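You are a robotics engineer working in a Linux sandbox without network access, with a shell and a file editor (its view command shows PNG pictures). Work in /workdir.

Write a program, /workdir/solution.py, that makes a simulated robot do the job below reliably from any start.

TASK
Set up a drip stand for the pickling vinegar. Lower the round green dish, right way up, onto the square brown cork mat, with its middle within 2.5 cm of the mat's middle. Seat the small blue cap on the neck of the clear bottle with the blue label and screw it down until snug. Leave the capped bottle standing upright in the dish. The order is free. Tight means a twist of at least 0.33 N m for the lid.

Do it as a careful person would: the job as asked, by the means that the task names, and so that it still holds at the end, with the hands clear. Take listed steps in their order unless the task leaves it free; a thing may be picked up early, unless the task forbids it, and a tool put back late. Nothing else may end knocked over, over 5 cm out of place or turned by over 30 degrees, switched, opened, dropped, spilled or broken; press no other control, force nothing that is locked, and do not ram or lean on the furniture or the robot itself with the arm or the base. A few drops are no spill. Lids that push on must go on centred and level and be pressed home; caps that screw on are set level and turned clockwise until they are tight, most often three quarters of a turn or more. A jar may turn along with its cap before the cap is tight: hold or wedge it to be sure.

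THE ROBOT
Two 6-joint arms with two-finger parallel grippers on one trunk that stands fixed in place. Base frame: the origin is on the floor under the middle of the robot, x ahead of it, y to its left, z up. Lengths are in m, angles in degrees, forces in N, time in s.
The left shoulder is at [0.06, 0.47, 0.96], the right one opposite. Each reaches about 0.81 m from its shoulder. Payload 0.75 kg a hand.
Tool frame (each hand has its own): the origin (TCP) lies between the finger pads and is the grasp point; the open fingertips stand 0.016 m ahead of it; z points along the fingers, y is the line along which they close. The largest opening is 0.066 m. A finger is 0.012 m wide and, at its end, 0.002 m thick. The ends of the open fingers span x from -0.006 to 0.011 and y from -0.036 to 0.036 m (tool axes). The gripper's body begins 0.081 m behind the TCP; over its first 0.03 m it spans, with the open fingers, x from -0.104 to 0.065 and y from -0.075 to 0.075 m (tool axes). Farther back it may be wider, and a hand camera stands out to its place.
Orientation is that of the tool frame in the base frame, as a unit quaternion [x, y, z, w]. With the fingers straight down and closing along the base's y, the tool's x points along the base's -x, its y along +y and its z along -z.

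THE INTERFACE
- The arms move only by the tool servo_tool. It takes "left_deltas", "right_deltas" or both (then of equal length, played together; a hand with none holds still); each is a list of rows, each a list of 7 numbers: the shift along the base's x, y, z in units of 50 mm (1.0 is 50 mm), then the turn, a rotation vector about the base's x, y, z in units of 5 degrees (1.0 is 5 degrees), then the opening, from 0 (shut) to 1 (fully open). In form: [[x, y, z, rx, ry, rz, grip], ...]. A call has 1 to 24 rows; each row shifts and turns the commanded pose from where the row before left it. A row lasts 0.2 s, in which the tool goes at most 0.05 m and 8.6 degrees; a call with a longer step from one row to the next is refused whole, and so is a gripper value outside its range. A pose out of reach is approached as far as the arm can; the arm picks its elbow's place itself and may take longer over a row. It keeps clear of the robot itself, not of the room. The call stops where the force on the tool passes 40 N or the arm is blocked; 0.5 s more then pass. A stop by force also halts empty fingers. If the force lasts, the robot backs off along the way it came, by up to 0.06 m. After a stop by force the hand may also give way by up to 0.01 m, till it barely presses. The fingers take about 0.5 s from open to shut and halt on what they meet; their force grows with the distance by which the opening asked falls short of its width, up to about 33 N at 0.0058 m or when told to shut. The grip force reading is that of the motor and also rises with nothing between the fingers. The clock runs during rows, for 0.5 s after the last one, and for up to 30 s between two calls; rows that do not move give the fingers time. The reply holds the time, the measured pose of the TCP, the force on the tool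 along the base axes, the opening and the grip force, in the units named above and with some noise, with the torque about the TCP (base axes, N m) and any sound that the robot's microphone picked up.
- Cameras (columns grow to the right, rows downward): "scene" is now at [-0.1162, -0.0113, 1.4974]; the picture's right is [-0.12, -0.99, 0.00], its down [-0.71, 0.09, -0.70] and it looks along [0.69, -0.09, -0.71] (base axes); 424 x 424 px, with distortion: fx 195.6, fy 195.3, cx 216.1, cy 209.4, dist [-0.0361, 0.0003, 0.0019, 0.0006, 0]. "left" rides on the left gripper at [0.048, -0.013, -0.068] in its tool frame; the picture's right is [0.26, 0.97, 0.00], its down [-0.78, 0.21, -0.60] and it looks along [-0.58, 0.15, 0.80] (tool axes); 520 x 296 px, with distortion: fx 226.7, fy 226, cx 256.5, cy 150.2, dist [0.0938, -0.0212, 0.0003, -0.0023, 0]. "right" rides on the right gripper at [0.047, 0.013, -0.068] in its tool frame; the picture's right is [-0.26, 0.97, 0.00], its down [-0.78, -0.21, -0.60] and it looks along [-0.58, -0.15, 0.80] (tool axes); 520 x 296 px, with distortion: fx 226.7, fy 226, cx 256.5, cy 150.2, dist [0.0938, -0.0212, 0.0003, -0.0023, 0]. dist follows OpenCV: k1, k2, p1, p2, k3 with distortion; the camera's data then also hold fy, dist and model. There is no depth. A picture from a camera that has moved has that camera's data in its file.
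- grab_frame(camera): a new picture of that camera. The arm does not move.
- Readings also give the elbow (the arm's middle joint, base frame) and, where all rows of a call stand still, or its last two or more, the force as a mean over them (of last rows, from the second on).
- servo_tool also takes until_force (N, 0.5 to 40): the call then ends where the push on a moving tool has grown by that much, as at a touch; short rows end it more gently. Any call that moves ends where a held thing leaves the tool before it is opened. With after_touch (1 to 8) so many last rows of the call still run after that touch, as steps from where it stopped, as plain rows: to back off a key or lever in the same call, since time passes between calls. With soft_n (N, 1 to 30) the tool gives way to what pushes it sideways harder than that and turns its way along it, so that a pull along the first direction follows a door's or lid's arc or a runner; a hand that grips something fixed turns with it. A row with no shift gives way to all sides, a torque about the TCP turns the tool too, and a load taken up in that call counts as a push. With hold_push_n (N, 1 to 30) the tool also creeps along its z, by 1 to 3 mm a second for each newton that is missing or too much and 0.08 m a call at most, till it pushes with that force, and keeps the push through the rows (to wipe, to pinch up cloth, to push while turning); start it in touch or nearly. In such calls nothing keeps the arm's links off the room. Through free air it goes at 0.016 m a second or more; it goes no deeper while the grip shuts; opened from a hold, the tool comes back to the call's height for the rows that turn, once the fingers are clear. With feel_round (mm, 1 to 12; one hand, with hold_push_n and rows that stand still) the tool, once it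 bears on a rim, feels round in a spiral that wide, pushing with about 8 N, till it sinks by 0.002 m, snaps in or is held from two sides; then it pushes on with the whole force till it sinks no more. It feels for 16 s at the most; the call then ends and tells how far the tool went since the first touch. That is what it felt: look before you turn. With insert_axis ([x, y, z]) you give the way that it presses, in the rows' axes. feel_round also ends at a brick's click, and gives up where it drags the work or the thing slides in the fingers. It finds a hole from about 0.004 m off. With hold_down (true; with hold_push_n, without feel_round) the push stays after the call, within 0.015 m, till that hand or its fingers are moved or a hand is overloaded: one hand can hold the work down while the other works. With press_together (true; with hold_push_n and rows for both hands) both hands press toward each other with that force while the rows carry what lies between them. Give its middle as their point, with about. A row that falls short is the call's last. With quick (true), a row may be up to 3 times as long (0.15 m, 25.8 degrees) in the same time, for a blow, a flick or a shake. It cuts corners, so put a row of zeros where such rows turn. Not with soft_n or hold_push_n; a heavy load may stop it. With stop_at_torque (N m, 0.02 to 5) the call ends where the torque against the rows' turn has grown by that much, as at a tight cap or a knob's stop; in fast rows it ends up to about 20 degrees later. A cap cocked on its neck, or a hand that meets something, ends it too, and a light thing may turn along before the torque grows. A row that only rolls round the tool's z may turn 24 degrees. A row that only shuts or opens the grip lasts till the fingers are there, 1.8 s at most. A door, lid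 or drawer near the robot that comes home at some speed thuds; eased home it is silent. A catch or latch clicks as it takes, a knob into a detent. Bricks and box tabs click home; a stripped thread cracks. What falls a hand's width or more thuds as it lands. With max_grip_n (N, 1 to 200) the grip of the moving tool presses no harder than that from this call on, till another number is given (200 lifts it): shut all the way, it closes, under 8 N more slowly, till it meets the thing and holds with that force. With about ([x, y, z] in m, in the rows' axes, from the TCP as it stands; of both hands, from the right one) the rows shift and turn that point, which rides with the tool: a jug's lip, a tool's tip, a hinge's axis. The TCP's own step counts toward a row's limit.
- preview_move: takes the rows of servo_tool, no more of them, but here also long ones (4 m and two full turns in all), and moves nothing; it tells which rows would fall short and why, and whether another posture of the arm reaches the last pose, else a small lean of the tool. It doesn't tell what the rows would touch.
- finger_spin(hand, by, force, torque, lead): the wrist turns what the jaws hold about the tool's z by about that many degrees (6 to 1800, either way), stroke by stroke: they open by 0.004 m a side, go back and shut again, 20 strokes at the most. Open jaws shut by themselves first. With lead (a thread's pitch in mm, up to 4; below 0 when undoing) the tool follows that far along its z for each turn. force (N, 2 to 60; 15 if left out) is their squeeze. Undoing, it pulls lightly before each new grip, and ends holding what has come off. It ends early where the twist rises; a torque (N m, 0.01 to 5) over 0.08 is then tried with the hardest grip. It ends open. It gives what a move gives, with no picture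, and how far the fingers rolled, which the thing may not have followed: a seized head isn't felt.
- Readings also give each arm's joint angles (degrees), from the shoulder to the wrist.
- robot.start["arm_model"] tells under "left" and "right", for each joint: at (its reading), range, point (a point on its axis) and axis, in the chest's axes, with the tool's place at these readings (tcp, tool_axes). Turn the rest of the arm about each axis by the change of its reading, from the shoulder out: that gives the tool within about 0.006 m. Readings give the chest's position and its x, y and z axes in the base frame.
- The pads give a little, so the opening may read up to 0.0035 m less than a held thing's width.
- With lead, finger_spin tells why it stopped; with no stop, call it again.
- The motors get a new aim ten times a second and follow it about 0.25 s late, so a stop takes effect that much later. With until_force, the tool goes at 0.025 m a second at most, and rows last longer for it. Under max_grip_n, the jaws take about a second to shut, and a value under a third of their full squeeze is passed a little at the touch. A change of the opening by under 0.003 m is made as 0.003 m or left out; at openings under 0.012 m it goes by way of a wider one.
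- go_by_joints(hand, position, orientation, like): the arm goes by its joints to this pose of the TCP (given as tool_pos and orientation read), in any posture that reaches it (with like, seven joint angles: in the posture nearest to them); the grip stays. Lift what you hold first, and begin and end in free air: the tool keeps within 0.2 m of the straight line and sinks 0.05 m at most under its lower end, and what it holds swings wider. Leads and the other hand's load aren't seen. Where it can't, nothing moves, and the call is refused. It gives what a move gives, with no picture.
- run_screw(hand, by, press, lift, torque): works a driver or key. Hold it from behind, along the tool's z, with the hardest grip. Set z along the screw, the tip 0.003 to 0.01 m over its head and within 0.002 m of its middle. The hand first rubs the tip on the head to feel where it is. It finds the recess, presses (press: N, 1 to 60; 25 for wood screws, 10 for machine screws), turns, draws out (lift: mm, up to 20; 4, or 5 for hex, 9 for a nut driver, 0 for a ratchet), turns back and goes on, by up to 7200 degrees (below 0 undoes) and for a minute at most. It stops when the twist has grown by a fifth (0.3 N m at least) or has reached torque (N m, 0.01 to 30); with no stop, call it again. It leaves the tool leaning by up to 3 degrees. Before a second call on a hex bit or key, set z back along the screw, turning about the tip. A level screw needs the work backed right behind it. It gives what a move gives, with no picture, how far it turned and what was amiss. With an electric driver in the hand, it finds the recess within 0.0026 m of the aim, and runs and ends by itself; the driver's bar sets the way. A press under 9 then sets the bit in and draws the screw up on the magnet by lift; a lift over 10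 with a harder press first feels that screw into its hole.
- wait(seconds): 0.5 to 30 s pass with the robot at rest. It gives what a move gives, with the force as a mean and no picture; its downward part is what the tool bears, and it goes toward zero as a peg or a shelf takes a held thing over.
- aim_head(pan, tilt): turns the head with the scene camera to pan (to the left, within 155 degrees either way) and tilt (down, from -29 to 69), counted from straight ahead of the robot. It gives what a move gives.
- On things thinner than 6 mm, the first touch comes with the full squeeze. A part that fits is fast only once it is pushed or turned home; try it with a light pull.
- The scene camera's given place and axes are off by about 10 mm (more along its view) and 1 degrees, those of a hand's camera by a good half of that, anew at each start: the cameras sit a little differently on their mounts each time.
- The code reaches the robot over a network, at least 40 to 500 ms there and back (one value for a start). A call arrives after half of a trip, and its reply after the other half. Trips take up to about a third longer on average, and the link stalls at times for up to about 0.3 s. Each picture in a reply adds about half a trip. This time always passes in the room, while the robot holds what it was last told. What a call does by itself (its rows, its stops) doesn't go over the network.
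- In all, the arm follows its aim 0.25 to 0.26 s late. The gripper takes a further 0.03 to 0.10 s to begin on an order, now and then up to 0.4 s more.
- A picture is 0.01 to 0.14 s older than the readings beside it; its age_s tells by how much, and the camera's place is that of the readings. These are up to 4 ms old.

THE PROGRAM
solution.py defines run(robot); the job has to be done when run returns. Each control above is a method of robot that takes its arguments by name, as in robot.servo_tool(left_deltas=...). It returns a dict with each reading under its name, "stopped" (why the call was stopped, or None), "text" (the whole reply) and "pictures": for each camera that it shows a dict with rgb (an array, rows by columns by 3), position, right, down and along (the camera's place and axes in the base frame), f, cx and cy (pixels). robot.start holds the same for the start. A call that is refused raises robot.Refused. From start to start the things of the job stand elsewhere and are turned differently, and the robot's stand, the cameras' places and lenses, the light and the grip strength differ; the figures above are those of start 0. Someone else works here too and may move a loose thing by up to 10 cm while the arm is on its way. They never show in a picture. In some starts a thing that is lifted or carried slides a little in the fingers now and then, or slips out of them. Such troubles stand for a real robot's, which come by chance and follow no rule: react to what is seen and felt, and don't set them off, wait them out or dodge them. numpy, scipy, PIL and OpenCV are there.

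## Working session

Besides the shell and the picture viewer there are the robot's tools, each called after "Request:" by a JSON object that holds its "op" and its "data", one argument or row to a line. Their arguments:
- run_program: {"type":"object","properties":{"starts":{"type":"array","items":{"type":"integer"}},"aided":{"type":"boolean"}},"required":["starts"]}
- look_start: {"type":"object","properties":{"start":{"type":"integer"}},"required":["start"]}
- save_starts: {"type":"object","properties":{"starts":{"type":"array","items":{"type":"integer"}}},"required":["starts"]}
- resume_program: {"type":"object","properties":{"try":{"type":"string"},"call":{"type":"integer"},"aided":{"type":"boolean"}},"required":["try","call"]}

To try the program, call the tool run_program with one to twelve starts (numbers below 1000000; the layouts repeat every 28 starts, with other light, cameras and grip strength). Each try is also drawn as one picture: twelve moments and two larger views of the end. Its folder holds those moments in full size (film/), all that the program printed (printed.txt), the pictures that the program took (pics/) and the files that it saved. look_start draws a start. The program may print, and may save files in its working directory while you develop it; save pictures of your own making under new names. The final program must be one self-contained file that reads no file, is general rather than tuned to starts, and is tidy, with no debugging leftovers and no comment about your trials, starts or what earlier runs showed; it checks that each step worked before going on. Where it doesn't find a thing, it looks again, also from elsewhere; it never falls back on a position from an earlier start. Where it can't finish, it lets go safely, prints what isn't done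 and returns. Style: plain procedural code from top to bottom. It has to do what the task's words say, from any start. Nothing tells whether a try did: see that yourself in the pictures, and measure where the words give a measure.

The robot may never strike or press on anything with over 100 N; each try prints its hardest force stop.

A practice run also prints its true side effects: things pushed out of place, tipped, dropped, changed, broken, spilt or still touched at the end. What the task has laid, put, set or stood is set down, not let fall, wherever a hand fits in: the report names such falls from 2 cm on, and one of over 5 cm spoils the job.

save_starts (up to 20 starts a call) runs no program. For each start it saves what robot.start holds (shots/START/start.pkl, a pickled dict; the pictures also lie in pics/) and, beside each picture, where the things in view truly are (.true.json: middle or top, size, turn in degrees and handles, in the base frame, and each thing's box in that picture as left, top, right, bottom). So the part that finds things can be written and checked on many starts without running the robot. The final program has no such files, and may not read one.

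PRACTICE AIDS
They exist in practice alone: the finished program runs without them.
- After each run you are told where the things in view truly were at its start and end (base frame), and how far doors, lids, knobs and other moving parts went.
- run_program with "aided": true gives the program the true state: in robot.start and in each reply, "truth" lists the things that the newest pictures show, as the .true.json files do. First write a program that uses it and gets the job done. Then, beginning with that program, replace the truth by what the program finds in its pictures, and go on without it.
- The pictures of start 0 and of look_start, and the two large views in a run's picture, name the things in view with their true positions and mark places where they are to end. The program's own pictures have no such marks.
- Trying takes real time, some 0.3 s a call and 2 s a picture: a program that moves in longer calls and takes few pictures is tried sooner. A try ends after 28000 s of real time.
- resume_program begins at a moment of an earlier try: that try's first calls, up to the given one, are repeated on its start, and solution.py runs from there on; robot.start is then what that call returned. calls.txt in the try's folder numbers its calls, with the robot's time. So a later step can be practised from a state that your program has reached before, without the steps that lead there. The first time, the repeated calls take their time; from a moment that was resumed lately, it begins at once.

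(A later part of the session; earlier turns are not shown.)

```bash
cd /workdir && ls && cat src/f_hands.py src/i_dish.py
```

```text
__pycache__
ba.py
build.sh
dev.py
exp.py
exp1.py
exp2.py
exp3.py
exp4.py
exp5.py
exp6.py
exp7.py
exp8.py
exp9.py
final_037.py
kin.py
lag.pkl
lagdata.py
mkresume.py
mont.py
moved.py
off.py
old_c_motion.py
pics
plot.py
runs
sheet.py
shots
show.py
solution.py
src
src_033
src_036
src_old
start0
sub.py
summ.sh
t1.py
t10.py
t11.py
t12.py
t13.py
t14.py
t15.py
t2.py
t20.py
t21.py
t22.py
t23.py
t24.py
t25.py
t26.py
t27.py
t28.py
t29.py
t3.py
t30.py
t31.py
t4.py
t40.py
t41.py
t42.py
t43.py
t44.py
t45.py
t46.py
t47.py
t48.py
t49.py
t5.py
t50.py
t51.py
t52.py
t53.py
t54.py
t55.py
t56.py
t57.py
t58.py
t59.py
t6.py
t60.py
t61.py
t62.py
t63.py
t64.py
t65.py
t66.py
t67.py
t68.py
t69.py
t7.py
t70.py
t71.py
t72.py
t73.py
t74.py
t75.py
t76.py
t8.py
t9.py
# ---------------------------------------------------------------- going about with care

HIGH = 1.20
# How far a thing may slide down in the fingers and still be carried on; the fingers hide the held dish.
MOST_SLIDE = {"ring": 0.018, "head": 0.018, "cap": 0.003}
# Points on the outside of a hand, in its tool frame: the gripper's body and the open fingers.
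HAND_BODY = np.array([[x, y, z] for x in np.linspace(-0.104, 0.065, 9) for y in np.linspace(-0.075, 0.075, 7)
                      for z in (-0.081, -0.11, -0.14, -0.17, -0.2)])
FINGERS = np.array([[x, side * y, z] for side in (-1, 1) for x, y, z in (
    (0.0, 0.03, 0.016), (0.015, 0.04, -0.02), (-0.015, 0.04, -0.02), (0.025, 0.06, -0.055), (-0.025, 0.06, -0.055))])
# Poses from which a hand's camera overlooks the counter: x, y to the hand's own side, roll.
LOOKOUTS = ((0.22, 0.17, -20.0), (0.30, 0.25, 0.0), (0.30, 0.47, 45.0), (0.41, 0.40, 90.0))


def grasp(hand, thing, foot, least, most):
    """Shut the fingers on a thing that stands here and whose width lies between two limits."""
    set_grip(hand, 0.0)
    if not least <= width(hand) <= most:
        raise Setback(f"the {hand} hand did not get the {NAMES[thing]}")
    state["held"][hand] = {"thing": thing, "least": least, "stand": tool_pose(hand), "foot": foot, "slide": 0.0}


def release(hand, opening=OPENING):
    state["held"][hand] = None
    set_grip(hand, opening)


def watch_slide(hand):
    """Note how far the held thing has slid down in the fingers since the first look at it; too far is a setback."""
    held = state["held"][hand]
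    if held["thing"] not in MOST_SLIDE:
        return
    view = look(hand)
    view["place"], view["axes"] = held.setdefault("camera", (view["place"], view["axes"]))
    spans = np.c_[[UP * 0.03, held["stand"][1][:, 1] * 0.005], np.zeros(2)]
    pose, fit = search(held["thing"], view, held["foot"] - UP * 0.02, spans, 0.002)
    if fit < 0.45 * held.setdefault("fit", fit):
        raise Setback(f"the {NAMES[held['thing']]} is no longer to be seen in the {hand} hand")
    lifted = tool_pose(hand)[0][2] - held["stand"][0][2]
    held["slide"] = max(min(held.setdefault("level", pose[2]) - pose[2], lifted), 0.0)
    if held["slide"] > MOST_SLIDE[held["thing"]]:
        raise Setback(f"the {NAMES[held['thing']]} has slid in the {hand} hand")


def set_down(hand, place, tool, opening):
    """Lower the held thing gently till it stands, and open the fingers."""
    state["held"][hand]["stand"] = (place, tool)
    floor, heights = place[2] + state["held"][hand]["slide"], [tool_pose(hand)[0][2]]
    while heights[-1] > floor + 0.0015 and (len(heights) < 4 or heights[-3] - heights[-1] > 0.001):
        follow({hand: straight(hand, at(place, max(floor, heights[-1] - 0.01)), tool, 0.005)})
        heights.append(tool_pose(hand)[0][2])
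        if state["reply"]["stopped"]:
            break
    if heights[-1] > floor + 0.035:
        raise Setback(f"the {hand} hand is held up on its way down")
    follow({hand: [read_joints(hand)]})
    release(hand, opening)


def carry(hand, place, tool, lift, opening=OPENING):
    """Carry the held thing low to a pose of the hand, making up for any slide in the fingers, and set it down."""
    held, (start, axes) = state["held"][hand], tool_pose(hand)
    watch_slide(hand)
    top = start + UP * lift
    for spot, turned in between(start, axes, top, axes, 0.04) + between(top, axes, at(place, top[2]), tool, 0.035):
        for _ in range(4):
            move(hand, spot + UP * held["slide"], turned, 0.045)
            watch_slide(hand)
            if tool_pose(hand)[0][2] - held["slide"] > spot[2] - 0.006:
                break
    settle(hand, at(place, top[2] + held["slide"]), tool, 0.003, 3)
    set_down(hand, place, tool, opening)


def aloft(hand, place, tool, height=HIGH):
    """The pose over a place, by default higher than all things, with the hand leaning out as its reach asks."""
    place, across = at(place, height), np.cross(heading(hand, place), UP)
    for lean in np.radians(np.arange(0.0, 90.0, 5.0)):
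        axes = turn(across * lean) @ tool
        if np.linalg.norm(place - 0.2 * axes[:, 2] - SHOULDER[hand]) < 0.58:
            joints = inverse(hand, place, axes)
            if joints is not None and joints[4] < np.radians(118.0):
                return place, axes
    raise Setback(f"the {hand} hand cannot get over {np.round(place[:2], 3)}")


def staging(hand, place):
    """The pose, high and short of a place, by way of which a hand turns from pointing down to level."""
    reach = np.clip(gap(place, SHOULDER[hand]) - 0.1, 0.28, 0.48)
    return at(SHOULDER[hand] + heading(hand, place) * reach, 1.26), facing(hand, place, 45.0)


def withdraw(hand):
    """Take the empty hand up and out of the way."""
    place, tool = tool_pose(hand)
    if tool[2, 2] > -0.3:
        if place[2] < HIGH - 0.02:
            move(hand, place - heading(hand, place) * 0.04 + UP * 0.09, tool, 0.05)
        swing(hand, *staging(hand, place))
    elif place[2] < HIGH - 0.02:
        if place[2] < TOP + 0.07:
            move(hand, *aloft(hand, place, tool, TOP + 0.09), 0.05)
        move(hand, *aloft(hand, place, tool), 0.12, 0.03)
    home = at(SHOULDER[hand] + [0.24, 0.0, 0.0], HIGH + 0.02)
    swing(hand, home, facing(hand, home, 0.0))
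    if state["grip"][hand] < 1.0:
        set_grip(hand, OPENING)


def put_back(hand):
    """Set down what the hand holds where it last stood."""
    held, (here, axes) = state["held"][hand], tool_pose(hand)
    place, tool = held["stand"]
    if here[2] > place[2] + 0.1:
        move(hand, *aloft(hand, here, axes))
        swing(hand, *aloft(hand, place, tool))
        move(hand, place + UP * (0.02 + held["slide"]), tool, 0.09, 0.03)
    elif gap(here, place) > 0.01:
        move(hand, here + UP * held["slide"], axes)
        move(hand, at(place, here[2] + held["slide"]), tool)
    else:
        place, tool = at(here, place[2]), axes
    set_down(hand, place, tool, width(hand) + 0.025)


def let_go():
    """Put down what the hands hold and clear them away."""
    for hand in HANDS:
        for _ in range(3):
            try:
                if state["held"][hand]:
                    put_back(hand)
                else:
                    release(hand, width(hand) + (0.05 if tool_pose(hand)[1][2, 2] > -0.3 else 0.02))
                withdraw(hand)
                break
            except (Setback, state["robot"].Refused) as trouble:
                print(f"While letting go: {trouble}.")


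def clearance(hand, poses, bottle):
    """The least room from the hand and forearm at these poses to the bottle and the counter; -1 if out of reach."""
    room = 1.0
    for place, tool in poses:
        if inverse(hand, place, tool) is None:
            return -1.0
        body = place + HAND_BODY @ tool.T
        forearm = place - 0.2 * tool[:, 2] - np.outer(np.linspace(0.0, 0.2, 8), heading(hand, place))
        sleeve = [forearm + side * 0.035 for side in np.r_[np.eye(3), -np.eye(3)]]
        points = np.vstack([body, place + FINGERS @ tool.T] + sleeve)
        height = points[:, 2] - bottle[2]
        beside = gap(points, bottle) - np.interp(height, [0.135, 0.193], [BOTTLE_RADIUS, RING_RADIUS])
        room = min(room, np.maximum(beside, height - BOTTLE_HEIGHT).min(), body[:, 2].min() - TOP - 0.01)
    return room


def look_from(hand, place, roll):
    """A picture by a hand's camera from over a place; the hand is cleared away again."""
    swing(hand, *aloft(hand, place, facing(hand, place, 0.0, roll if hand == "left" else -roll), HIGH + 0.01))
    send({hand: []}, rest=2)
    view = look(hand)
    withdraw(hand)
    return view


def confirm(thing, place, hands):
    """Aim the hands' cameras at a place; returns where the thing stands if it is there, else None."""
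    for hand in sorted(hands, key=lambda hand: abs(gap(place, SHOULDER[hand]) - 0.55)):
        reach = np.clip(gap(place, SHOULDER[hand]) - 0.23, 0.2, 0.5)
        pose = see(thing, look_from(hand, SHOULDER[hand] + heading(hand, place) * reach, 12.0), place, 0.06)
        if pose is not None:
            return pose
    return None


def find(thing):
    """Look for a thing all over the counter: with the head's camera and, if that is unsure, with the hands'."""
    view, hands = look("scene"), [hand for hand in HANDS if not state["held"][hand]]
    pose = see(thing, view)
    if pose is None:
        pose = confirm(thing, guess(thing, view)[0], hands)
    for x, y, roll in LOOKOUTS:
        for hand in hands:
            if pose is None:
                place, fit = guess(thing, look_from(hand, np.array([x, y if hand == "left" else -y]), roll))
                pose = confirm(thing, place, hands) if fit > LOOKS[thing][1] else None
    if pose is None:
        raise Setback(f"the {thing} is nowhere to be seen")
    return pose


# ---------------------------------------------------------------- the dish

WALL_PITCH, DISH_OPENING = 8.0, 0.032


def dish_pose(foot):
    """The right hand's pose astride the near wall of a dish that stands here."""
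    place = foot - heading("right", foot) * (DISH_RADIUS - 0.003) + UP * (DISH_HEIGHT - 0.009)
    for pitch in np.arange(WALL_PITCH, 40.0, 2.0):
        tool = facing("right", foot, pitch, -90.0)
        if np.linalg.norm(place + UP * 0.02 - 0.2 * tool[:, 2] - SHOULDER["right"]) < 0.59:
            break
    return place, tool


def take_dish(dish):
    """Come down over the dish, aiming anew on the way, and pinch its wall with the right hand."""
    for _ in range(3):
        place, tool = dish_pose(dish)
        swing("right", *aloft("right", place, tool))
        move("right", place - tool[:, 2] * 0.07, tool, 0.09, 0.03)
        settle("right", place - tool[:, 2] * 0.07, tool, 0.004, 2)
        seen = see("dish", look("right"), dish)
        if seen is None:
            raise Setback("the dish is not where it was")
        shift, dish = gap(seen, dish), seen
        if shift < 0.015:
            break
    else:
        raise Setback("the dish does not stay in its place")
    place, tool = dish_pose(dish)
    set_grip("right", DISH_OPENING)
    settle("right", place - tool[:, 2] * 0.04, tool, 0.003)
    move("right", place, tool, 0.02, 0.01)
    settle("right", place, tool, 0.002)
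    grasp("right", "dish", dish, 0.001, 0.012)


def carry_dish(mat):
    """Carry the held dish low to the middle of the mat and lower it there."""
    place, tool = dish_pose(at(mat, TOP + MAT_THICK))
    carry("right", place, tool, 0.025, DISH_OPENING)
    move("right", place - tool[:, 2] * 0.045 - heading("right", place) * 0.005, tool)
    withdraw("right")


def place_dish(within=0.012):
    """Have the dish on the middle of the mat; returns where it is seen there."""
    for _ in range(4):
        mat, dish = find("mat"), find("dish")
        if gap(dish, mat) < within:
            return dish
        bottle = find("capped bottle")
        if off_path(bottle, dish, mat) < DISH_RADIUS + BOTTLE_RADIUS + 0.015:
            bring_bottle("capped bottle", bottle, choose_workplace(bottle))
        take_dish(dish)
        carry_dish(find("mat"))
    raise Setback("the dish does not come to the middle of the mat")


def stand_bottle():
    """Have the capped bottle stand on the dish's floor, with the dish still on the middle of the mat."""
    for _ in range(4):
        dish, bottle = place_dish(0.019), find("capped bottle")
        if gap(bottle, dish) < 0.035:
            return
        take_bottle("left", "capped bottle", bottle, NECK_GRIP)
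        if gap(find("dish"), dish) > 0.01:
            raise Setback("the dish has been moved")
        carry_bottle(dish + UP * DISH_FLOOR, OVER_DISH)
    raise Setback("the bottle does not come to stand in the dish")
```

```bash
cd /workdir && cat src/a_head.py src/c_motion.py src/e_see.py src/x_main.py
```

```text
"""Drip stand: screw the cap on the bottle, put the dish on the mat, stand the bottle in the dish.

Lengths are in metres and angles in degrees. Poses are true poses in the base frame:
the arms' readings are corrected by a calibration made on the counter's grain.
"""
import cv2
import numpy as np
from scipy.spatial.transform import Rotation

# The counter and the things of the job.
TOP, TOP_THICK = 0.91, 0.028
MAT_SIDE, MAT_THICK = 0.19, 0.006
DISH_RADIUS, DISH_FOOT, DISH_HEIGHT, DISH_FLOOR = 0.058, 0.045, 0.041, 0.004
CAP_RADIUS, CAP_HEIGHT = 0.0155, 0.017
BOTTLE_RADIUS, BOTTLE_HEIGHT = 0.033, 0.233
RING_RADIUS, RING_HEIGHT = 0.016, 0.2155

# The robot.
HANDS = ("left", "right")
SHOULDER = {"left": np.array([0.06, 0.47, 0.96]), "right": np.array([0.06, -0.47, 0.96])}
CAMERA_ON_HAND = {"left": np.array([0.0475, -0.0126, -0.068]), "right": np.array([0.0475, 0.0126, -0.068])}
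JOINTS = [0, 1, 3, 4, 5, 6]
OPENING = 0.066
UP = np.array([0.0, 0.0, 1.0])

TRIES = 6

# What the program knows as it goes.
state = {}


class Setback(Exception):
    """A step did not go as it should."""


# ---------------------------------------------------------------- moving

def call(control, **arguments):
    reply = getattr(state["robot"], control)(**arguments)
    if "left_tool_pos" in reply:
        state["reply"] = reply
    return reply


def width(hand):
    return state["reply"][hand + "_gripper_width"]


def check_holds():
    for hand, held in state["held"].items():
        if held and width(hand) < held["least"]:
            state["held"][hand] = None
            raise Setback(f"the {NAMES[held['thing']]} slipped out of the {hand} hand")


def posture(hand, place, tool):
    """The joint readings at which the hand truly is at this pose."""
    joints = inverse(hand, place, tool)
    if joints is None:
        raise Setback(f"the {hand} hand cannot reach {np.round(place, 3)}")
    low, high = np.radians(np.array(state["model"][hand]["range"])[JOINTS] + [1.5, -1.5]).T
    return np.clip(joints - state["offsets"][hand], low, high)


def dead_band(joints):
    """How far each joint's command has to lead before its friction lets it follow."""
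    return np.radians([0.1, np.clip(0.7 + 0.5 * joints[1], 0.4, 0.95), 0.25, 0.0, 0.15, 0.0])


def between(start, axes, place, tool, step):
    """Poses on the straight way from one pose to another."""
    swivel = turn_vector(tool @ axes.T)
    count = int(max(np.linalg.norm(place - start) / step, np.linalg.norm(swivel) / 0.11)) + 1
    return [(start + (place - start) * k / count, turn(swivel * k / count) @ axes) for k in range(1, count + 1)]


def straight(hand, place, tool, step=0.03):
    """Postures on the straight way from where the hand is to a pose."""
    return [posture(hand, *pose) for pose in between(*tool_pose(hand), place, tool, step)]


def rows_along(hand, path):
    """Rows that take the hand through these postures, each joint led by its dead band."""
    joints = read_joints(hand)
    place, tool, _ = forward(hand, joints + state["lead"][hand])
    rows = []
    for goal in path:
        state["lead"][hand] = np.sign(goal - joints) * dead_band(goal) * (np.abs(goal - joints) > 4e-4)
        next_place, next_tool, _ = forward(hand, goal + state["lead"][hand])
        row = np.r_[(next_place - place) / 0.05, np.degrees(turn_vector(next_tool @ tool.T)) / 5.0]
        count = int(max(np.linalg.norm(row[:3]) / 0.95, np.linalg.norm(row[3:]) / 1.65)) + 1
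        rows += [row / count] * count
        joints, place, tool = goal, next_place, next_tool
    return rows


def send(rows, rest=0, **options):
    """Play each hand's rows and then some still ones; true if no row was cut short."""
    count = max(map(len, rows.values())) + rest
    deltas = {hand + "_deltas": [list(map(float, row)) + [state["grip"][hand]]
                                 for row in (r + [np.zeros(6)] * count)[:count]] for hand, r in rows.items()}
    for first in range(0, count, 24):
        reply = call("servo_tool", **{name: r[first:first + 24] for name, r in deltas.items()}, **options)
        cut_short = reply["stopped"] or "out of reach" in reply["text"]
        if cut_short or "hold_push_n" in options:
            state["lead"].update({hand: np.zeros(6) for hand in rows})
        check_holds()
        if cut_short:
            return False
    return True


def follow(paths, rest=0, **options):
    return send({hand: rows_along(hand, path) for hand, path in paths.items()}, rest, **options)


def swing(hand, place, tool):
    """Go by evenly turning joints, which takes the wrist smoothly through its straight posture."""
    goal = posture(hand, place, tool)
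    for _ in range(3):
        start = read_joints(hand)
        count = int(np.degrees(np.abs(goal - start).max()) / 4.0) + 1
        if follow({hand: np.linspace(start, goal, count + 1)[1:]}):
            return
    raise Setback(f"the {hand} arm is stuck")


def move(hand, place, tool, stride=0.03, step=0.015):
    """Go straight in short calls, each of which makes up for the lag of the one before."""
    size = max(1, round(stride / step))
    for _ in range(3):
        path = straight(hand, place, tool, step)
        if all(follow({hand: path[first:first + size]}) for first in range(0, len(path), size)):
            return
    raise Setback(f"the {hand} hand is held up on its way")


def settle(hand, place, tool, within=0.0012, tries=8):
    """Correct the hand till it is at the pose, and ease the joints."""
    goal = posture(hand, place, tool)
    for _ in range(tries):
        here, axes = tool_pose(hand)
        if np.linalg.norm(np.r_[place - here, 0.05 * turn_vector(tool @ axes.T)]) < within:
            break
        follow({hand: [goal]})
    follow({hand: [read_joints(hand)]})


def set_grip(hand, opening):
    state["grip"][hand] = float(np.clip(opening / OPENING, 0.0, 1.0))
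    send({hand: []}, rest=3)


# ---------------------------------------------------------------- finding things in pictures

# For each thing: the colour that marks it and the least score at which it counts as seen.
# The ring is the blue collar under the bottle's thread; the head is the ring with the cap on it; the rim is the dish's.
LOOKS = {"cap": ("blue", 0.36), "dish": ("green", 0.18), "rim": ("green", 0.18), "mat": ("cork", 0.3),
         "ring": ("blue", 0.2), "head": ("blue", 0.12), "open bottle": ("pale", 0.33), "capped bottle": ("pale", 0.46)}
NAMES = {"cap": "cap", "dish": "dish", "ring": "bottle", "head": "bottle"}
NECK = {"open bottle": "ring", "capped bottle": "head"}
# Round things as circles (radius, height) whose hull is their outline.
PROFILE = {"cap": np.array([[CAP_RADIUS, 0.0], [CAP_RADIUS, CAP_HEIGHT - 0.0017], [CAP_RADIUS - 0.0017, CAP_HEIGHT]]),
           "head": np.array([[RING_RADIUS, RING_HEIGHT - 0.0025], [CAP_RADIUS, BOTTLE_HEIGHT + 0.003]]),
           "dish": np.array([[DISH_FOOT, 0.0], [DISH_RADIUS, DISH_HEIGHT]]),
           "rim": np.array([[DISH_RADIUS + 0.0015, DISH_HEIGHT]])}


def unit(v):
    return v / (np.linalg.norm(v, axis=-1, keepdims=True) + 1e-9)


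def ramp(values, low, high):
    return np.clip((values - low) / (high - low), 0.0, 1.0)


def colours(view):
    """Maps, from 0 to 1, of the colours that matter; the counter's own colour is their reference."""
    if "colours" not in view:
        balanced = view["rgb"].astype(np.float32) * state["balance"][view["camera"]]
        red, green, blue = np.moveaxis(np.log(balanced + 8.0), -1, 0)
        cool, fresh = blue - red, green - red
        near = view["camera"] in HANDS
        view["colours"] = {"blue": ramp(blue - green, -0.15, 0.25) if near else ramp(cool, -0.7, 0.6),
                           "pale": ramp(blue - green, -0.5, 0.0),
                           "green": ramp(fresh, -0.2, 0.08) * ramp(green - blue, -0.1, 0.05),
                           "cork": ramp(blur(fresh, 0.8), -0.25, -0.33) * ramp(fresh, -0.6, -0.45),
                           "stone": ramp(fresh, -0.5, -0.35) * ramp(cool, -0.2, -0.35)}
    return view["colours"]


def mean_colour(view, colour, points):
    return sample(colours(view)[colour], project(view, points)).mean(-1)


def outline(thing, view, poses):
    """Points of the thing's outline as this view would show it, and the outward directions there."""
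    feet = poses[:, None, :3]
    if thing == "mat":
        angles = poses[:, 3:] / MAT_SIDE + np.repeat(np.arange(4) * np.pi / 2, 8)
        outward = np.stack([np.cos(angles), np.sin(angles), 0 * angles], -1)
        along = np.cross(UP, outward) * np.tile(np.linspace(-0.85, 0.85, 8), 4)[:, None]
        return feet + (outward + along) * MAT_SIDE / 2 + UP * MAT_THICK, outward
    height = RING_HEIGHT if thing == "ring" else PROFILE[thing][:, 1].mean()
    sight = unit(feet + UP * height - view["place"])
    side = unit(np.cross(sight, UP))
    if thing == "ring":
        angles = np.radians(np.linspace(-80, 80, 17))[:, None]
        radial = np.cross(side, UP) * np.cos(angles) + side * np.sin(angles)
        return feet + UP * height + radial * (RING_RADIUS - 0.001), unit(np.cross(np.cross(UP, radial), sight))
    angles = (np.arange(32)[:, None] + 0.5) * np.pi / 16
    outward = side * np.cos(angles) + np.cross(side, sight) * np.sin(angles)
    level = np.linalg.norm(outward[..., :2], axis=-1, keepdims=True)
    circle = PROFILE[thing][np.argmax(level * PROFILE[thing][:, 0] + outward[..., 2:] * PROFILE[thing][:, 1], -1)]
    radial, ahead = outward * [1, 1, 0] / level, np.cross(UP, side)
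    if thing == "head":
        radial -= 2 * ahead * np.maximum((radial * ahead).sum(-1, keepdims=True), 0.0) * (outward[..., 2:] < 0)
    return feet + radial * circle[..., :1] + UP * circle[..., 1:], outward


def label_score(view, poses):
    """How well a label, white and blue with the counter to both sides, fits a bottle standing there."""
    feet = poses[:, None, :3]
    side = unit(np.cross(feet - view["place"], UP))
    halves = []
    for heights in ((0.02, 0.04, 0.06), (0.08, 0.1, 0.12)):
        across, height = (a.reshape(-1, 1) for a in np.meshgrid([-1.0, -0.5, 0.0, 0.5, 1.0], heights))
        inside = feet + UP * height + side * across * BOTTLE_RADIUS * 0.8
        beside = feet + UP * height + side * np.copysign(BOTTLE_RADIUS + 0.004 + 0.012 * np.abs(across), across)
        halves.append(mean_colour(view, "pale", inside) - mean_colour(view, "pale", beside))
    return np.min(halves, 0)


def score(thing, view, poses, step):
    """How well the thing fits the view at each pose (x, y, z of its foot, and for the mat its turn)."""
    part, colour = NECK.get(thing, thing), LOOKS[thing][0]
    points, outward = outline(part, view, poses)
    pixel = np.linalg.norm(points - view["place"], axis=-1, keepdims=True) / view["focal"][0]
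    margin = np.maximum(max(step, 0.004 if part == "rim" else 0.0015), 1.5 * pixel)
    if part == "ring":
        shifts = (np.array([-1.0, 1.0]) * max(step / 3, 0.0004), (-0.004 - pixel, 0.004 + pixel))
    else:
        shifts = ((-margin, -0.35 * margin), (0.35 * margin, margin))
    on, off = (np.mean([mean_colour(view, colour, points + outward * shift) for shift in pair], 0) for pair in shifts)
    if thing in NECK:
        return np.minimum(1.3 * (on - off), label_score(view, poses) + 0.3 * (on - off))
    if thing == "cap" and step > 0.002:
        off += mean_colour(view, colour, points + outward * (margin + 0.005))
    return on - off


def footing(thing, places):
    """The height at which a thing stands at these places: on the counter, the mat or the dish's floor."""
    heights, seen = np.full(len(places), TOP), state["seen"]
    if thing != "mat" and "mat" in seen:
        heights += MAT_THICK * (off_mat(places, seen["mat"]) < 0.0)
    if thing not in ("mat", "dish", "rim") and "dish" in seen:
        heights += DISH_FLOOR * (gap(places, seen["dish"]) < DISH_FOOT)
    return heights


def search(thing, view, centre, spans, step, pull=0.0):
    """The best pose on a grid about a centre, refined on ever finer grids, and its score.

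    Each span is a direction of the search, as long as the search reaches to either side; where all are level,
    the thing is taken to stand. The pull favours poses near the centre.
    """
    pose, spans = np.r_[centre, 0.0][:4], np.array(spans, float)
    counts = np.ceil(np.linalg.norm(spans, axis=1) / step)
    while step > 0.0002:
        ticks = np.meshgrid(*[np.arange(-n, n + 1) * step for n in counts])
        poses = pose + np.stack(ticks, -1).reshape(-1, len(spans)) @ unit(spans)
        if not spans[:, 2].any():
            poses[:, 2] = footing(thing, poses)
        parts = np.array_split(poses, len(poses) // 4000 + 1)
        scores = np.concatenate([score(thing, view, part, step) for part in parts])
        best = np.argmax(scores - pull * gap(poses, centre))
        pose, step, counts = poses[best], step / 3, [4] * len(spans)
    return pose, scores[best]


def guess(thing, view, near=None, reach=0.12):
    """The standing pose that fits this view best, near a place or anywhere on the counter, and its score."""
    centre, reach, pull = ((0.47, 0.0), (0.26, 0.62), 0.0) if near is None else (near, (reach, reach), 0.5)
    spans = [[reach[0], 0, 0, 0], [0, reach[1], 0, 0]] + [[0, 0, 0, MAT_SIDE * np.pi / 4]] * (thing == "mat")
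    step = {"mat": 0.018, "dish": 0.008, "rim": 0.006, "cap": 0.004}.get(thing, 0.003)
    return search(thing, view, at(centre, TOP), spans, step, pull)


def see(thing, view, near=None, reach=0.12):
    """Where the thing plainly stands in this view; None if it is not seen."""
    pose, fit = guess(thing, view, near, reach)
    if fit < LOOKS[thing][1]:
        return None
    state["seen"][thing] = pose if thing == "mat" else pose[:3]
    return state["seen"][thing]


def counter_edge(view):
    """The x of the counter's front edge, from the lower border of its stone."""
    places = np.arange(0.15, 0.45, 0.001)
    line = np.stack(np.meshgrid(places, np.linspace(-0.3, 0.3, 60), [TOP - TOP_THICK], indexing="ij"), -1)[:, :, 0]
    behind, before = ([mean_colour(view, "stone", line + [shift, 0.0, 0.0]) for shift in shifts]
                      for shifts in ((0.002, 0.01, 0.03, 0.06), (-0.002, -0.006, -0.015)))
    return places[np.argmax(np.mean(behind, 0) - np.mean(before, 0))]


def balance_colours(views):
    """Gains for each camera's red, green and blue that give the counter its usual colour."""
    state["balance"] = {}
    for camera in CAMERAS:
        stone = np.concatenate([sample(view["rgb"], project(view, GRID[view["grain"][1] > 0]))
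                                for view in views if view["camera"] == camera])
        red_green_blue = np.median(stone, 0)
        state["balance"][camera] = np.float32([1.0, 0.79, 0.485] * red_green_blue[:1] / red_green_blue)


# ---------------------------------------------------------------- the job

def run(robot):
    begin(robot)
    steps = [(calibrate, "the cameras are not calibrated"),
             (put_cap_on, "the cap is not on the bottle"),
             (tighten_cap, "the cap is not screwed tight"),
             (place_dish, "the dish is not on the middle of the mat"),
             (stand_bottle, "the bottle does not stand in the dish on the mat")]
    for done, (step, _) in enumerate(steps):
        for _ in range(TRIES):
            try:
                step()
                break
            except (Setback, robot.Refused) as trouble:
                print(f"Setback: {trouble}.")
                let_go()
        else:
            print("Not done: " + "; ".join(undone for _, undone in steps[done:]) + ".")
            return
    print("Done: the capped bottle stands in the dish on the mat.")
```

```bash
cd /workdir && cat exp9.py; echo ------; cat off.py; echo ------; cat t75.py; echo ------; cat t76.py; echo -----; cat src/z_dbg.py; ls runs | tail -12
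```

```text
def run(robot):
    begin(robot); calibrate()
    state["edge"] = counter_edge(look("scene"))
    home = find('dish'); mat = find('mat')
    for h, goal in ((0.0, mat[:3] + UP * .006), (0.018, home), (0.012, mat[:3] + UP * .006)):
        try:
            dish = find("dish"); take_dish(dish)
            start, tool = tool_pose('right')
            if h:
                move('right', start + UP * h, tool); settle('right', start + UP * h, tool, 0.001, 3)
                call('servo_tool', right_deltas=[[0] * 6 + [0.012 / OPENING]] * 2); set_grip('right', 0.0)
            state['held']['right']['least'] = -1
            top = at(start, start[2] + 0.04)
            move('right', top, tool); place, axes = dish_pose(goal)
            for spot, turned in between(top, tool, at(place, top[2]), axes, 0.035): move('right', spot, turned, .045)
            set_down('right', place + UP * h, axes, DISH_OPENING)
            move("right", place - axes[:, 2] * 0.05 - heading("right", place) * 0.005, axes); withdraw('right')
        except Setback as t:
            print(t); let_go()
_send0 = send
def send(rows, *a, **k):
    try: return _send0(rows, *a, **k)
    finally:
        if 'right' in rows and width('right') < .012: look('scene')
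------
import sys,time,pickle,glob,os
for f in sorted(glob.glob('src/[a-w]_*.py')): exec(compile(open(f).read(),f,'exec'))
np.set_printoptions(precision=4,suppress=True,linewidth=160)
_search=search
def search(*a,**k):
    r=_search(*a,**k); state['fit']=r[1]; return r
def note(*a): print(*a)
class Rb: pass
def load(d,calibrated=True):
    L=pickle.load(open(d+'/log.pkl','rb')); rb=Rb(); rb.start=L[0][2]; begin(rb); views=[]
    if calibrated and os.path.exists(d+'/state.pkl'):
        s=pickle.load(open(d+'/state.pkl','rb')); state['offsets']=s['offsets']; state['mounts']=s['mounts']
    for k,(n,kw,r) in enumerate(L):
        if 'left_tool_pos' in r: state['reply']=r
        for c,p in r['pictures'].items():
            v=as_view(c,p); v['call']=k; v['truth']=r.get('truth'); v['reply']=state['reply']; views.append(v)
    if calibrated and 'balance' in s: state['balance']=s['balance']
    else:
        W=[v for v in views if v['call']<27]
        for v in W: v['grain']=grain_from_above(v)
        balance_colours(W)
    return L,views
NAME={'cap':'lid','dish':'nut dish','mat':'cork trivet','open bottle':'condiment bottle','capped bottle':'condiment bottle','head':'condiment bottle','ring':'condiment bottle'}
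def tr(v,name):
    for o in v['truth'] or []:
        if o['name']==name and 'centre' in o and not (name=='lid' and max(o['size'])>0.05): return o
def circ(c,r,n=48):
    a=np.linspace(0,2*np.pi,n); return np.array(c)+r*np.c_[np.cos(a),np.sin(a),0*a]
def crop(v,centre,half,sc,lines=(),gamma=1.0):
    c=project(v,np.array(centre,float)); M=np.array([[sc,0,(half-c[0])*sc],[0,sc,(half-c[1])*sc]])
    im=cv2.warpAffine(v['rgb'][:,:,::-1],M,(int(2*half*sc),)*2,flags=cv2.INTER_CUBIC)
    im=(255*(im/255.)**gamma).astype(np.uint8)
    for P,col in lines:
        px=project(v,P)@M[:,:2].T+M[:,2]
        if abs(px).max()<1e4: cv2.polylines(im,[np.round(px*16).astype(np.int32)],False,col,1,cv2.LINE_AA,4)
    if v['camera']!='scene': im=im[::-1,::-1].copy()
    cv2.putText(im,f"{v.get('call','')} {v['camera']}",(3,14),0,0.5,(0,255,255),1)
    return im
def sheet(ims,cols,out='pics/a.png'):
    h=max(i.shape[0] for i in ims); w=max(i.shape[1] for i in ims)
    S=np.zeros((h*((len(ims)+cols-1)//cols),w*cols,3),np.uint8)
    for k,i in enumerate(ims): S[k//cols*h:k//cols*h+i.shape[0],k%cols*w:k%cols*w+i.shape[1]]=i
    cv2.imwrite(out,S)
------
from off import *
import re
# collect: free views (approach) and held views with truth
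free,held=[],[]
for d in sorted(glob.glob('runs/039_*')+glob.glob('runs/040_*')):
    L,V=load(d); state['balance']
    grip=None; n=0
    for v in V:
        if v['camera']!='right' or v['call']<27: continue
        o=tr(v,'nut dish'); state['reply']=v['reply']
        if not o: continue
        colours(v); p,T=tool_pose('right'); w=width('right'); v.pop('grain',None)
        rec=dict(v={k:v[k] for k in ('camera','place','axes','focal','centre','dist','call','rgb')},o=o,p=p,T=T,run=d[5:],F=v['reply']['right_ft_force'],w=w)
        rec['v']['colours']={'green':v['colours']['green']}
        if w<0.012:
            if grip is None: grip=[]; held.append(grip)
            grip.append(rec)
        else:
            grip=None
            if o['tilt']==0 and p[2]<1.03: free.append(rec)
pickle.dump((free,held),open('/tmp/dishdata.pkl','wb')); print(len(free),[len(g) for g in held])
for g in held[4:7]:
    print(g[0]['run'])
    for r in g: print('  ',r['v']['call'],'rise %.1f'%((r['p'][2]-g[0]['p'][2])*1e3),'foot %.0f'%((r['o']['foot_top_z'][0]-TOP)*1e3),'tilt',r['o']['tilt'],r['w'],r['F'][2])
------
exec(open("off.py").read())
free,held=pickle.load(open('/tmp/dishdata.pkl','rb'))
state.update(seen={},balance=None)
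def ev(thing):
    out={}
    for r in free:
        c=np.array(r['o']['centre']); 
        if c[2]>.932: continue
        h=round((r['p'][2]-.942)/.02)*20
        if h>80 or h<0: continue
        p,f=guess(thing,r['v'],c+[.002,-.002,0],.12 if h>20 else .02); w=heading('right',c)
        out.setdefault(h,[]).append([(p[:3]-c)@w*1e3,(p[:3]-c)@np.cross(UP,w)*1e3,f])
    for h in sorted(out):
        a=np.array(out[h]); print(' h',h,len(a),'mean',np.round(a.mean(0),2),'sd',np.round(a.std(0),2),'max',np.round(abs(a[:,:2]).max(0),1),'minfit %.2f'%a[:,2].min())
def hv(verbose=False):
    E=[]
    for g in held:
        v0=g[0]['v']; foot=at(g[0]['o']['centre'],TOP); first=None; row=[]
        for r in g:
            if r['w']<.001: break
            v=dict(r['v'],place=v0['place'],axes=v0['axes'])
            spans=np.r_[np.c_[[UP*.03,g[0]['T'][:,1]*.005],np.zeros(2)],[[0,0,0,.012]]]
            pose,fit=search('rim',v,foot-UP*.02,spans,.002)
            low=pose[2]-abs(pose[3]); first=first or (low,fit)
            rise=r['p'][2]-g[0]['p'][2]; tl=np.sin(np.radians(r['o']['tilt']))
            true=rise-(r['o']['centre'][2]-.9305-.058*tl)
            row.append((true*1e3,(first[0]-low)*1e3,fit/first[1],fit)); 
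        E+=row
        if verbose: print(g[0]['run'],'f0 %.2f'%first[1],' '.join('%.0f/%.0f/%.1f'%x[:3] for x in row))
    E=np.array(E); e=E[:,1]-E[:,0]; print(' held err',np.round(np.percentile(e,[0,2,10,50,90,98,100]),1),'min ratio',E[:,2].min().round(2))
for RIM_MARGIN in (.003,.0045):
    print(RIM_MARGIN); ev('rim'); hv(RIM_MARGIN==.003)
-----


# ---- development wrapper
import pickle, traceback
LOG = []
class Spy:
    def __init__(self, robot):
        self.robot = robot; self.start = robot.start; self.Refused = robot.Refused
        LOG.append(('start', {}, robot.start))
    def __getattr__(self, name):
        def f(**kw):
            r = getattr(self.robot, name)(**kw); LOG.append((name, kw, r)); return r
        return f
def odd(r):
    return [l for l in r['text'].split('\n') if not l.startswith(('left_', 'right_', 't:', 'chest', 'head', 'left joints', 'right joints'))]
_out = []
def note(*a):
    _out.append(f"[{len(LOG)-1}] " + ' '.join(str(np.round(x, 4)) if isinstance(x, (np.ndarray, float)) else str(x) for x in a))
def truth(name, fresh=True):
    r = call('grab_frame', camera='scene') if fresh else LOG[-1][2]
    for o in r.get('truth', []):
        if o['name'] == name and 'centre' in o and not (name == 'lid' and max(o.get('size', [0])) > 0.05):
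            return o
_run = run
def run(robot):
    np.set_printoptions(suppress=True, linewidth=200)
    try:
        _run(Spy(robot))
    except Exception:
        note(traceback.format_exc()); print(traceback.format_exc())
    finally:
        open('notes.txt', 'w').write('\n'.join(_out) + '\n')
        pickle.dump(LOG, open('log.pkl', 'wb'))
        pickle.dump({k: v for k, v in state.items() if k != 'robot'}, open('state.pkl', 'wb'))
VERBOSE = False

NAME={'cap':'lid','dish':'nut dish','mat':'cork trivet','open bottle':'condiment bottle','capped bottle':'condiment bottle','head':'condiment bottle','ring':'condiment bottle'}
def _last(name):
    for o in LOG[-1][2].get('truth') or []:
        if o['name'] == name and 'centre' in o and not (name == 'lid' and max(o.get('size', [0])) > 0.05): return o
_see = see
def see(thing, view, *a, **k):
    p = _see(thing, view, *a, **k); o = _last(NAME[thing])
    note('see', thing, view['camera'], None if p is None else p[:3], 'fit %.2f' % state['fit'],
         *(('err', np.round((p[:2] - o['centre'][:2]) * 1000, 1), 'tilt', o['tilt'], 'foot', o['foot_top_z'][0]) if o and p is not None else ('true', o['centre']) if o else ()))
    return p
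_search = search
def search(*a, **k):
    r = _search(*a, **k); state['fit'] = r[1]; return r
_aan = aim_at_neck
def aim_at_neck(bottle, depth):
    n = _aan(bottle, depth); c = _last('lid'); b = _last('condiment bottle'); state['aim'] = n
    note('miss', np.round((n - rim_of_cap(depth)) * 1000, 1), 'depth %.1f' % (depth * 1000), *(('true', np.round((np.array(b['centre']) - c['centre'])[:2] * 1000), c['centre'][2], c['tilt']) if c and b else ()))
    return n
_lc = lower_cap
def lower_cap(aim, depth):
    d = _lc(aim, depth); w = heading('left', aim); A = np.array([w, np.cross(UP, w)])
    note('PECK r %.3f' % gap(aim, SHOULDER['left']), 'off', np.round(A @ (aim - state['aim']) * 1000, 1), 'at', np.round(A @ (rim_of_cap(depth) - state['aim']) * 1000, 1), 'sank %.1f' % (d * 1000), state['reply']['left_ft_force'])
    return d
_cw = choose_workplace
def choose_workplace(*a):
    w = _cw(*a); note('PLAN edge', state['edge'], 'W', w, gap(w, SHOULDER['left']), gap(w, SHOULDER['right'])); return w
def _traced(name):
    f = globals()[name]
    def g(*a, **k):
        note('>', name, *[x for x in a if isinstance(x, str)])
        try: r = f(*a, **k)
        except Setback as e: note('!! SETBACK in', name, e); raise
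        if name in ('grasp',): note('   width', width(a[0]), state['reply'][a[0] + '_grasp_force'])
        return r
    globals()[name] = g
for _n in 'calibrate take_bottle carry_bottle take_cap park_cap seat_cap tighten_cap regrip take_dish carry_dish stand_bottle let_go put_cap_on turn_over retake_capped_bottle grasp set_down'.split(): _traced(_n)
_call = call
def call(control, **arguments):
    r = _call(control, **arguments)
    if r.get('stopped') or (control != 'grab_frame' and any(w in r['text'] for w in ('out of reach', 'sound', 'short'))): note('   STOP', (r['stopped'] or '')[:110], ' '.join(odd(r))[:160])
    return r

def tnote(turned, rise):
    if turned < 200 and turned > 0: return
    extra = ()
    if state['robot'].start.get('truth'):
        call('grab_frame', camera='left'); c = _last('lid'); b = _last('condiment bottle')
        if c and b: extra = ('rel', (b['yaw'] - c['yaw']) % 360, 'byaw', b['yaw'], 'tilt', b['tilt'], c['tilt'], 'z', c['centre'][2], b['centre'][2])
    note('turn', turned, 'tw %.2f rise %.2f' % (twist(), rise), 'z %.4f' % tool_pose('left')[0][2], width('left'), width('right'), *extra)

_ws = watch_slide
def watch_slide(hand):
    h = state['held'][hand]
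    try: _ws(hand)
    finally:
        o = _last(NAME[h['thing']])
        if h['thing'] != 'dish': note('   slide', h['thing'], '%.1f fit %.2f' % (h['slide'] * 1000, state['fit']), 'rise %.0f' % ((tool_pose(hand)[0][2] - h['stand'][0][2]) * 1000), *(('true', round((o['centre'][2]) * 1000), o['tilt']) if o else ()))
040_start1
040_start2
040_start3
040_start4
040_start6
040_start8
041_start10
041_start12
041_start13
041_start14
041_start15
041_start17
```

```bash
cd /workdir && cat src/g_bottle.py; sed -n 1,200p src/b_kin.py
```

```text
# ---------------------------------------------------------------- the bottle

# Grips on the bottle: height over its foot, the hand's pitch, the bottle's axis in the tool frame, widths.
NECK_GRIP = (0.200, 100.0, np.array([0.003, 0.0, 0.005]), (0.018, 0.029))
SHOULDER_GRIP = (0.163, 105.0, np.array([0.003, 0.0, 0.0]), (0.034, 0.058))
ROOM_FOR_HAND = 0.125
OVER_DISH = MAT_THICK + DISH_HEIGHT + 0.022


def bottle_pose(hand, foot, grip):
    """The hand's pose for a grip on a bottle that stands here."""
    height, pitch, offset, _ = grip
    tool = facing(hand, foot, pitch)
    return foot + UP * height - tool @ offset, tool


def take_bottle(hand, kind, foot, grip):
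    """Come up to the bottle from the side, aiming anew on the way, and grip it; returns where it stands."""
    place, tool = bottle_pose(hand, foot, grip)
    for pose in (staging(hand, foot), (at(place - heading(hand, foot) * 0.06, HIGH), tool)):
        swing(hand, *pose)
        seen = see(kind, look("scene"), foot)
        if seen is not None and gap(seen, foot) > 0.02:
            raise Setback("the bottle has been moved")
    for _ in range(3):
        move(hand, place - heading(hand, foot) * 0.06, tool, 0.06)
        settle(hand, place - heading(hand, foot) * 0.06, tool, 0.004, 2)
        seen = see(NECK[kind], look(hand), foot)
        if seen is None or gap(seen, foot) > 0.03:
            raise Setback("the bottle is not where it was")
        shift, foot = gap(seen, foot), seen
        place, tool = bottle_pose(hand, foot, grip)
        if shift < 0.012:
            break
    move(hand, place, tool)
    settle(hand, place, tool)
    seen = see(NECK[kind], look(hand), foot, 0.015)
    if seen is None or gap(seen, foot) > 0.008:
        raise Setback("the bottle is not between the fingers")
    grasp(hand, NECK[kind], seen, *grip[3])
    return seen


def carry_bottle(foot, lift):
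    """Carry the bottle in the left hand so high over the counter, and stand it at a place."""
    carry("left", *bottle_pose("left", foot, NECK_GRIP), lift)
    withdraw("left")


def choose_workplace(bottle, cap=None):
    """Where the bottle stands flat, the left hand reaches over it and the right hand reaches its side."""
    spots = np.vstack([at(bottle, TOP), GRID[::2, ::2].reshape(-1, 3)])
    left, right = gap(spots, SHOULDER["left"]), gap(spots, SHOULDER["right"])
    inland, beside_mat = spots[:, 0] - state["edge"], off_mat(spots, state["seen"]["mat"])
    usable = ((inland > BOTTLE_RADIUS) & (left < 0.422) & (left > 0.33) & (right < 0.79)
              & (beside_mat > BOTTLE_RADIUS + 0.005) & (gap(spots, state["seen"]["dish"]) > 0.11))
    if not usable.any():
        raise Setback("there is no free place that both hands reach")
    cost = (2.0 * np.maximum(left - 0.38, 0.0) + np.maximum(right - 0.74, 0.0) + 3.0 * np.maximum(right - 0.77, 0.0)
            + np.maximum(0.05 - inland, 0.0) + 4.0 * np.maximum(0.04 - inland, 0.0) + np.maximum(0.05 - beside_mat, 0.0)
            + 0.1 * gap(spots, bottle) + 0.03 * (gap(spots, bottle) > 0.0))
    if cap is not None:
        cost += 0.04 * (gap(spots, cap) < ROOM_FOR_HAND)
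    return spots[usable][cost[usable].argmin()]


def bring_bottle(kind, bottle, workplace):
    """Have the bottle stand at the workplace; returns where it is seen there."""
    if gap(bottle, workplace) > 0.0:
        take_bottle("left", kind, bottle, NECK_GRIP)
        past_dish = off_path(state["seen"]["dish"], bottle, workplace) < DISH_RADIUS + BOTTLE_RADIUS + 0.015
        carry_bottle(workplace, OVER_DISH if past_dish else 0.018)
        bottle = find(kind)
    if gap(bottle, workplace) > 0.025:
        raise Setback("the bottle does not stand where it was put")
    return bottle


# ---------------------------------------------------------------- geometry and kinematics

def turn(vector):
    """Rotation matrix of a rotation vector in radians."""
    return cv2.Rodrigues(np.asarray(vector, float))[0]


def turn_vector(matrix):
    return Rotation.from_matrix(matrix).as_rotvec()


def skew(v):
    return np.cross(np.eye(3), np.asarray(v)[..., None, :])


def at(xy, z):
    return np.array([xy[0], xy[1], z])


def gap(a, b):
    """Distance of two places, seen from above."""
    return np.linalg.norm(np.asarray(a)[..., :2] - np.asarray(b)[..., :2], axis=-1)


def off_mat(places, mat):
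    """How far places lie outside the mat's square; below 0 inside."""
    local = np.abs((places[..., :3] - mat[:3]) @ turn(UP * mat[3] / MAT_SIDE))[..., :2] - MAT_SIDE / 2
    return np.linalg.norm(np.maximum(local, 0.0), axis=-1) + np.minimum(local.max(-1), 0.0)


def off_path(places, start, end):
    """How far places lie from the straight way between two others."""
    return gap(places[..., None, :], np.linspace(start[:2], end[:2], 40)).min(-1)


def heading(hand, place):
    """Level unit vector from the hand's shoulder toward a place."""
    return at(place[:2] - SHOULDER[hand][:2], 0.0) / gap(place, SHOULDER[hand])


def facing(hand, place, pitch, roll=0.0):
    """Tool axes in the arm's own plane: pitch 0 points down, 90 away from the shoulder."""
    way = heading(hand, place)
    yaw = np.degrees(np.arctan2(way[1], way[0]))
    return Rotation.from_euler("ZYZ", [yaw, 180.0 - pitch, roll], degrees=True).as_matrix()


def forward(hand, joints):
    """Tool place, tool axes and the 6 x 6 Jacobian at these joint angles (radians)."""
    model = state["model"][hand]
    rotation, shift = np.eye(3), at([0.0, 0.0], SHOULDER[hand][2])
    points, axes = [], []
    for j, angle in zip(JOINTS, joints):
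        axis = rotation @ model["axis"][j]
        axis /= np.linalg.norm(axis)
        point = rotation @ model["point"][j] + shift
        step = turn(axis * (angle - np.radians(model["at"][j])))
        rotation, shift = step @ rotation, step @ (shift - point) + point
        points.append(point)
        axes.append(axis)
    place = rotation @ model["tcp"] + shift
    tool = rotation @ Rotation.from_matrix(np.transpose(model["tool_axes"])).as_matrix()
    return place, tool, np.vstack([np.cross(axes, place - np.array(points)).T, np.transpose(axes)])


def inverse(hand, place, tool):
    """Joint angles for a pose, elbow up and forearm unrolled; None where it is out of reach."""
    wrist = place - 0.2 * tool[:, 2] - SHOULDER[hand]
    span = np.linalg.norm(wrist)
    if not 0.15 < span < 0.601:
        return None
    rise, bend = np.arcsin(wrist[2] / span), np.arccos(span / 0.606)
    waist = np.arctan2(wrist[1], wrist[0]) * np.sign(state["model"][hand]["axis"][0][2])
    tilt = rise - bend - np.arctan2(tool[2, 2], tool[:2, 2] @ wrist[:2] / np.linalg.norm(wrist[:2]))
    joints = np.array([waist, 1.37 - rise - bend, 2 * bend + 0.2, 0.0, tilt, 0.0])
    for _ in range(60):
        p, axes, jacobian = forward(hand, joints)
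        miss = np.r_[place - p, turn_vector(tool @ axes.T)]
        if np.linalg.norm(miss) < 1e-5:
            limits = np.radians(state["model"][hand]["range"])[JOINTS]
            inside = np.all((joints > limits[:, 0] - 0.08) & (joints < limits[:, 1] + 0.08))
            return joints if inside else None
        step = np.linalg.solve(jacobian.T @ jacobian + 1e-5 * np.eye(6), jacobian.T @ miss)
        joints = joints + step * min(1.0, 0.4 / np.abs(step).max())
    return None


def read_pose(hand):
    reply = state["reply"]
    return np.array(reply[hand + "_tool_pos"]), Rotation.from_quat(reply[hand + "_orientation"]).as_matrix()


def read_joints(hand):
    """The joints' readings, refined by the finer reading of the tool's pose."""
    joints = np.radians(state["reply"][hand + "_joint angles"])[JOINTS]
    (place, tool), (p, axes, jacobian) = read_pose(hand), forward(hand, joints)
    miss = np.r_[place - p, turn_vector(tool @ axes.T)]
    return joints + np.linalg.solve(jacobian.T @ jacobian + 1e-4 * np.eye(6), jacobian.T @ miss)


def corrected(hand, joints, place, axes):
    """Where a pose that rides on the hand truly is, given the joints' offsets."""
    p0, r0, _ = forward(hand, joints)
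    p1, r1, _ = forward(hand, joints + state["offsets"][hand])
    return p1 + r1 @ r0.T @ (place - p0), r1 @ r0.T @ axes


def tool_pose(hand):
    return corrected(hand, read_joints(hand), *read_pose(hand))
```

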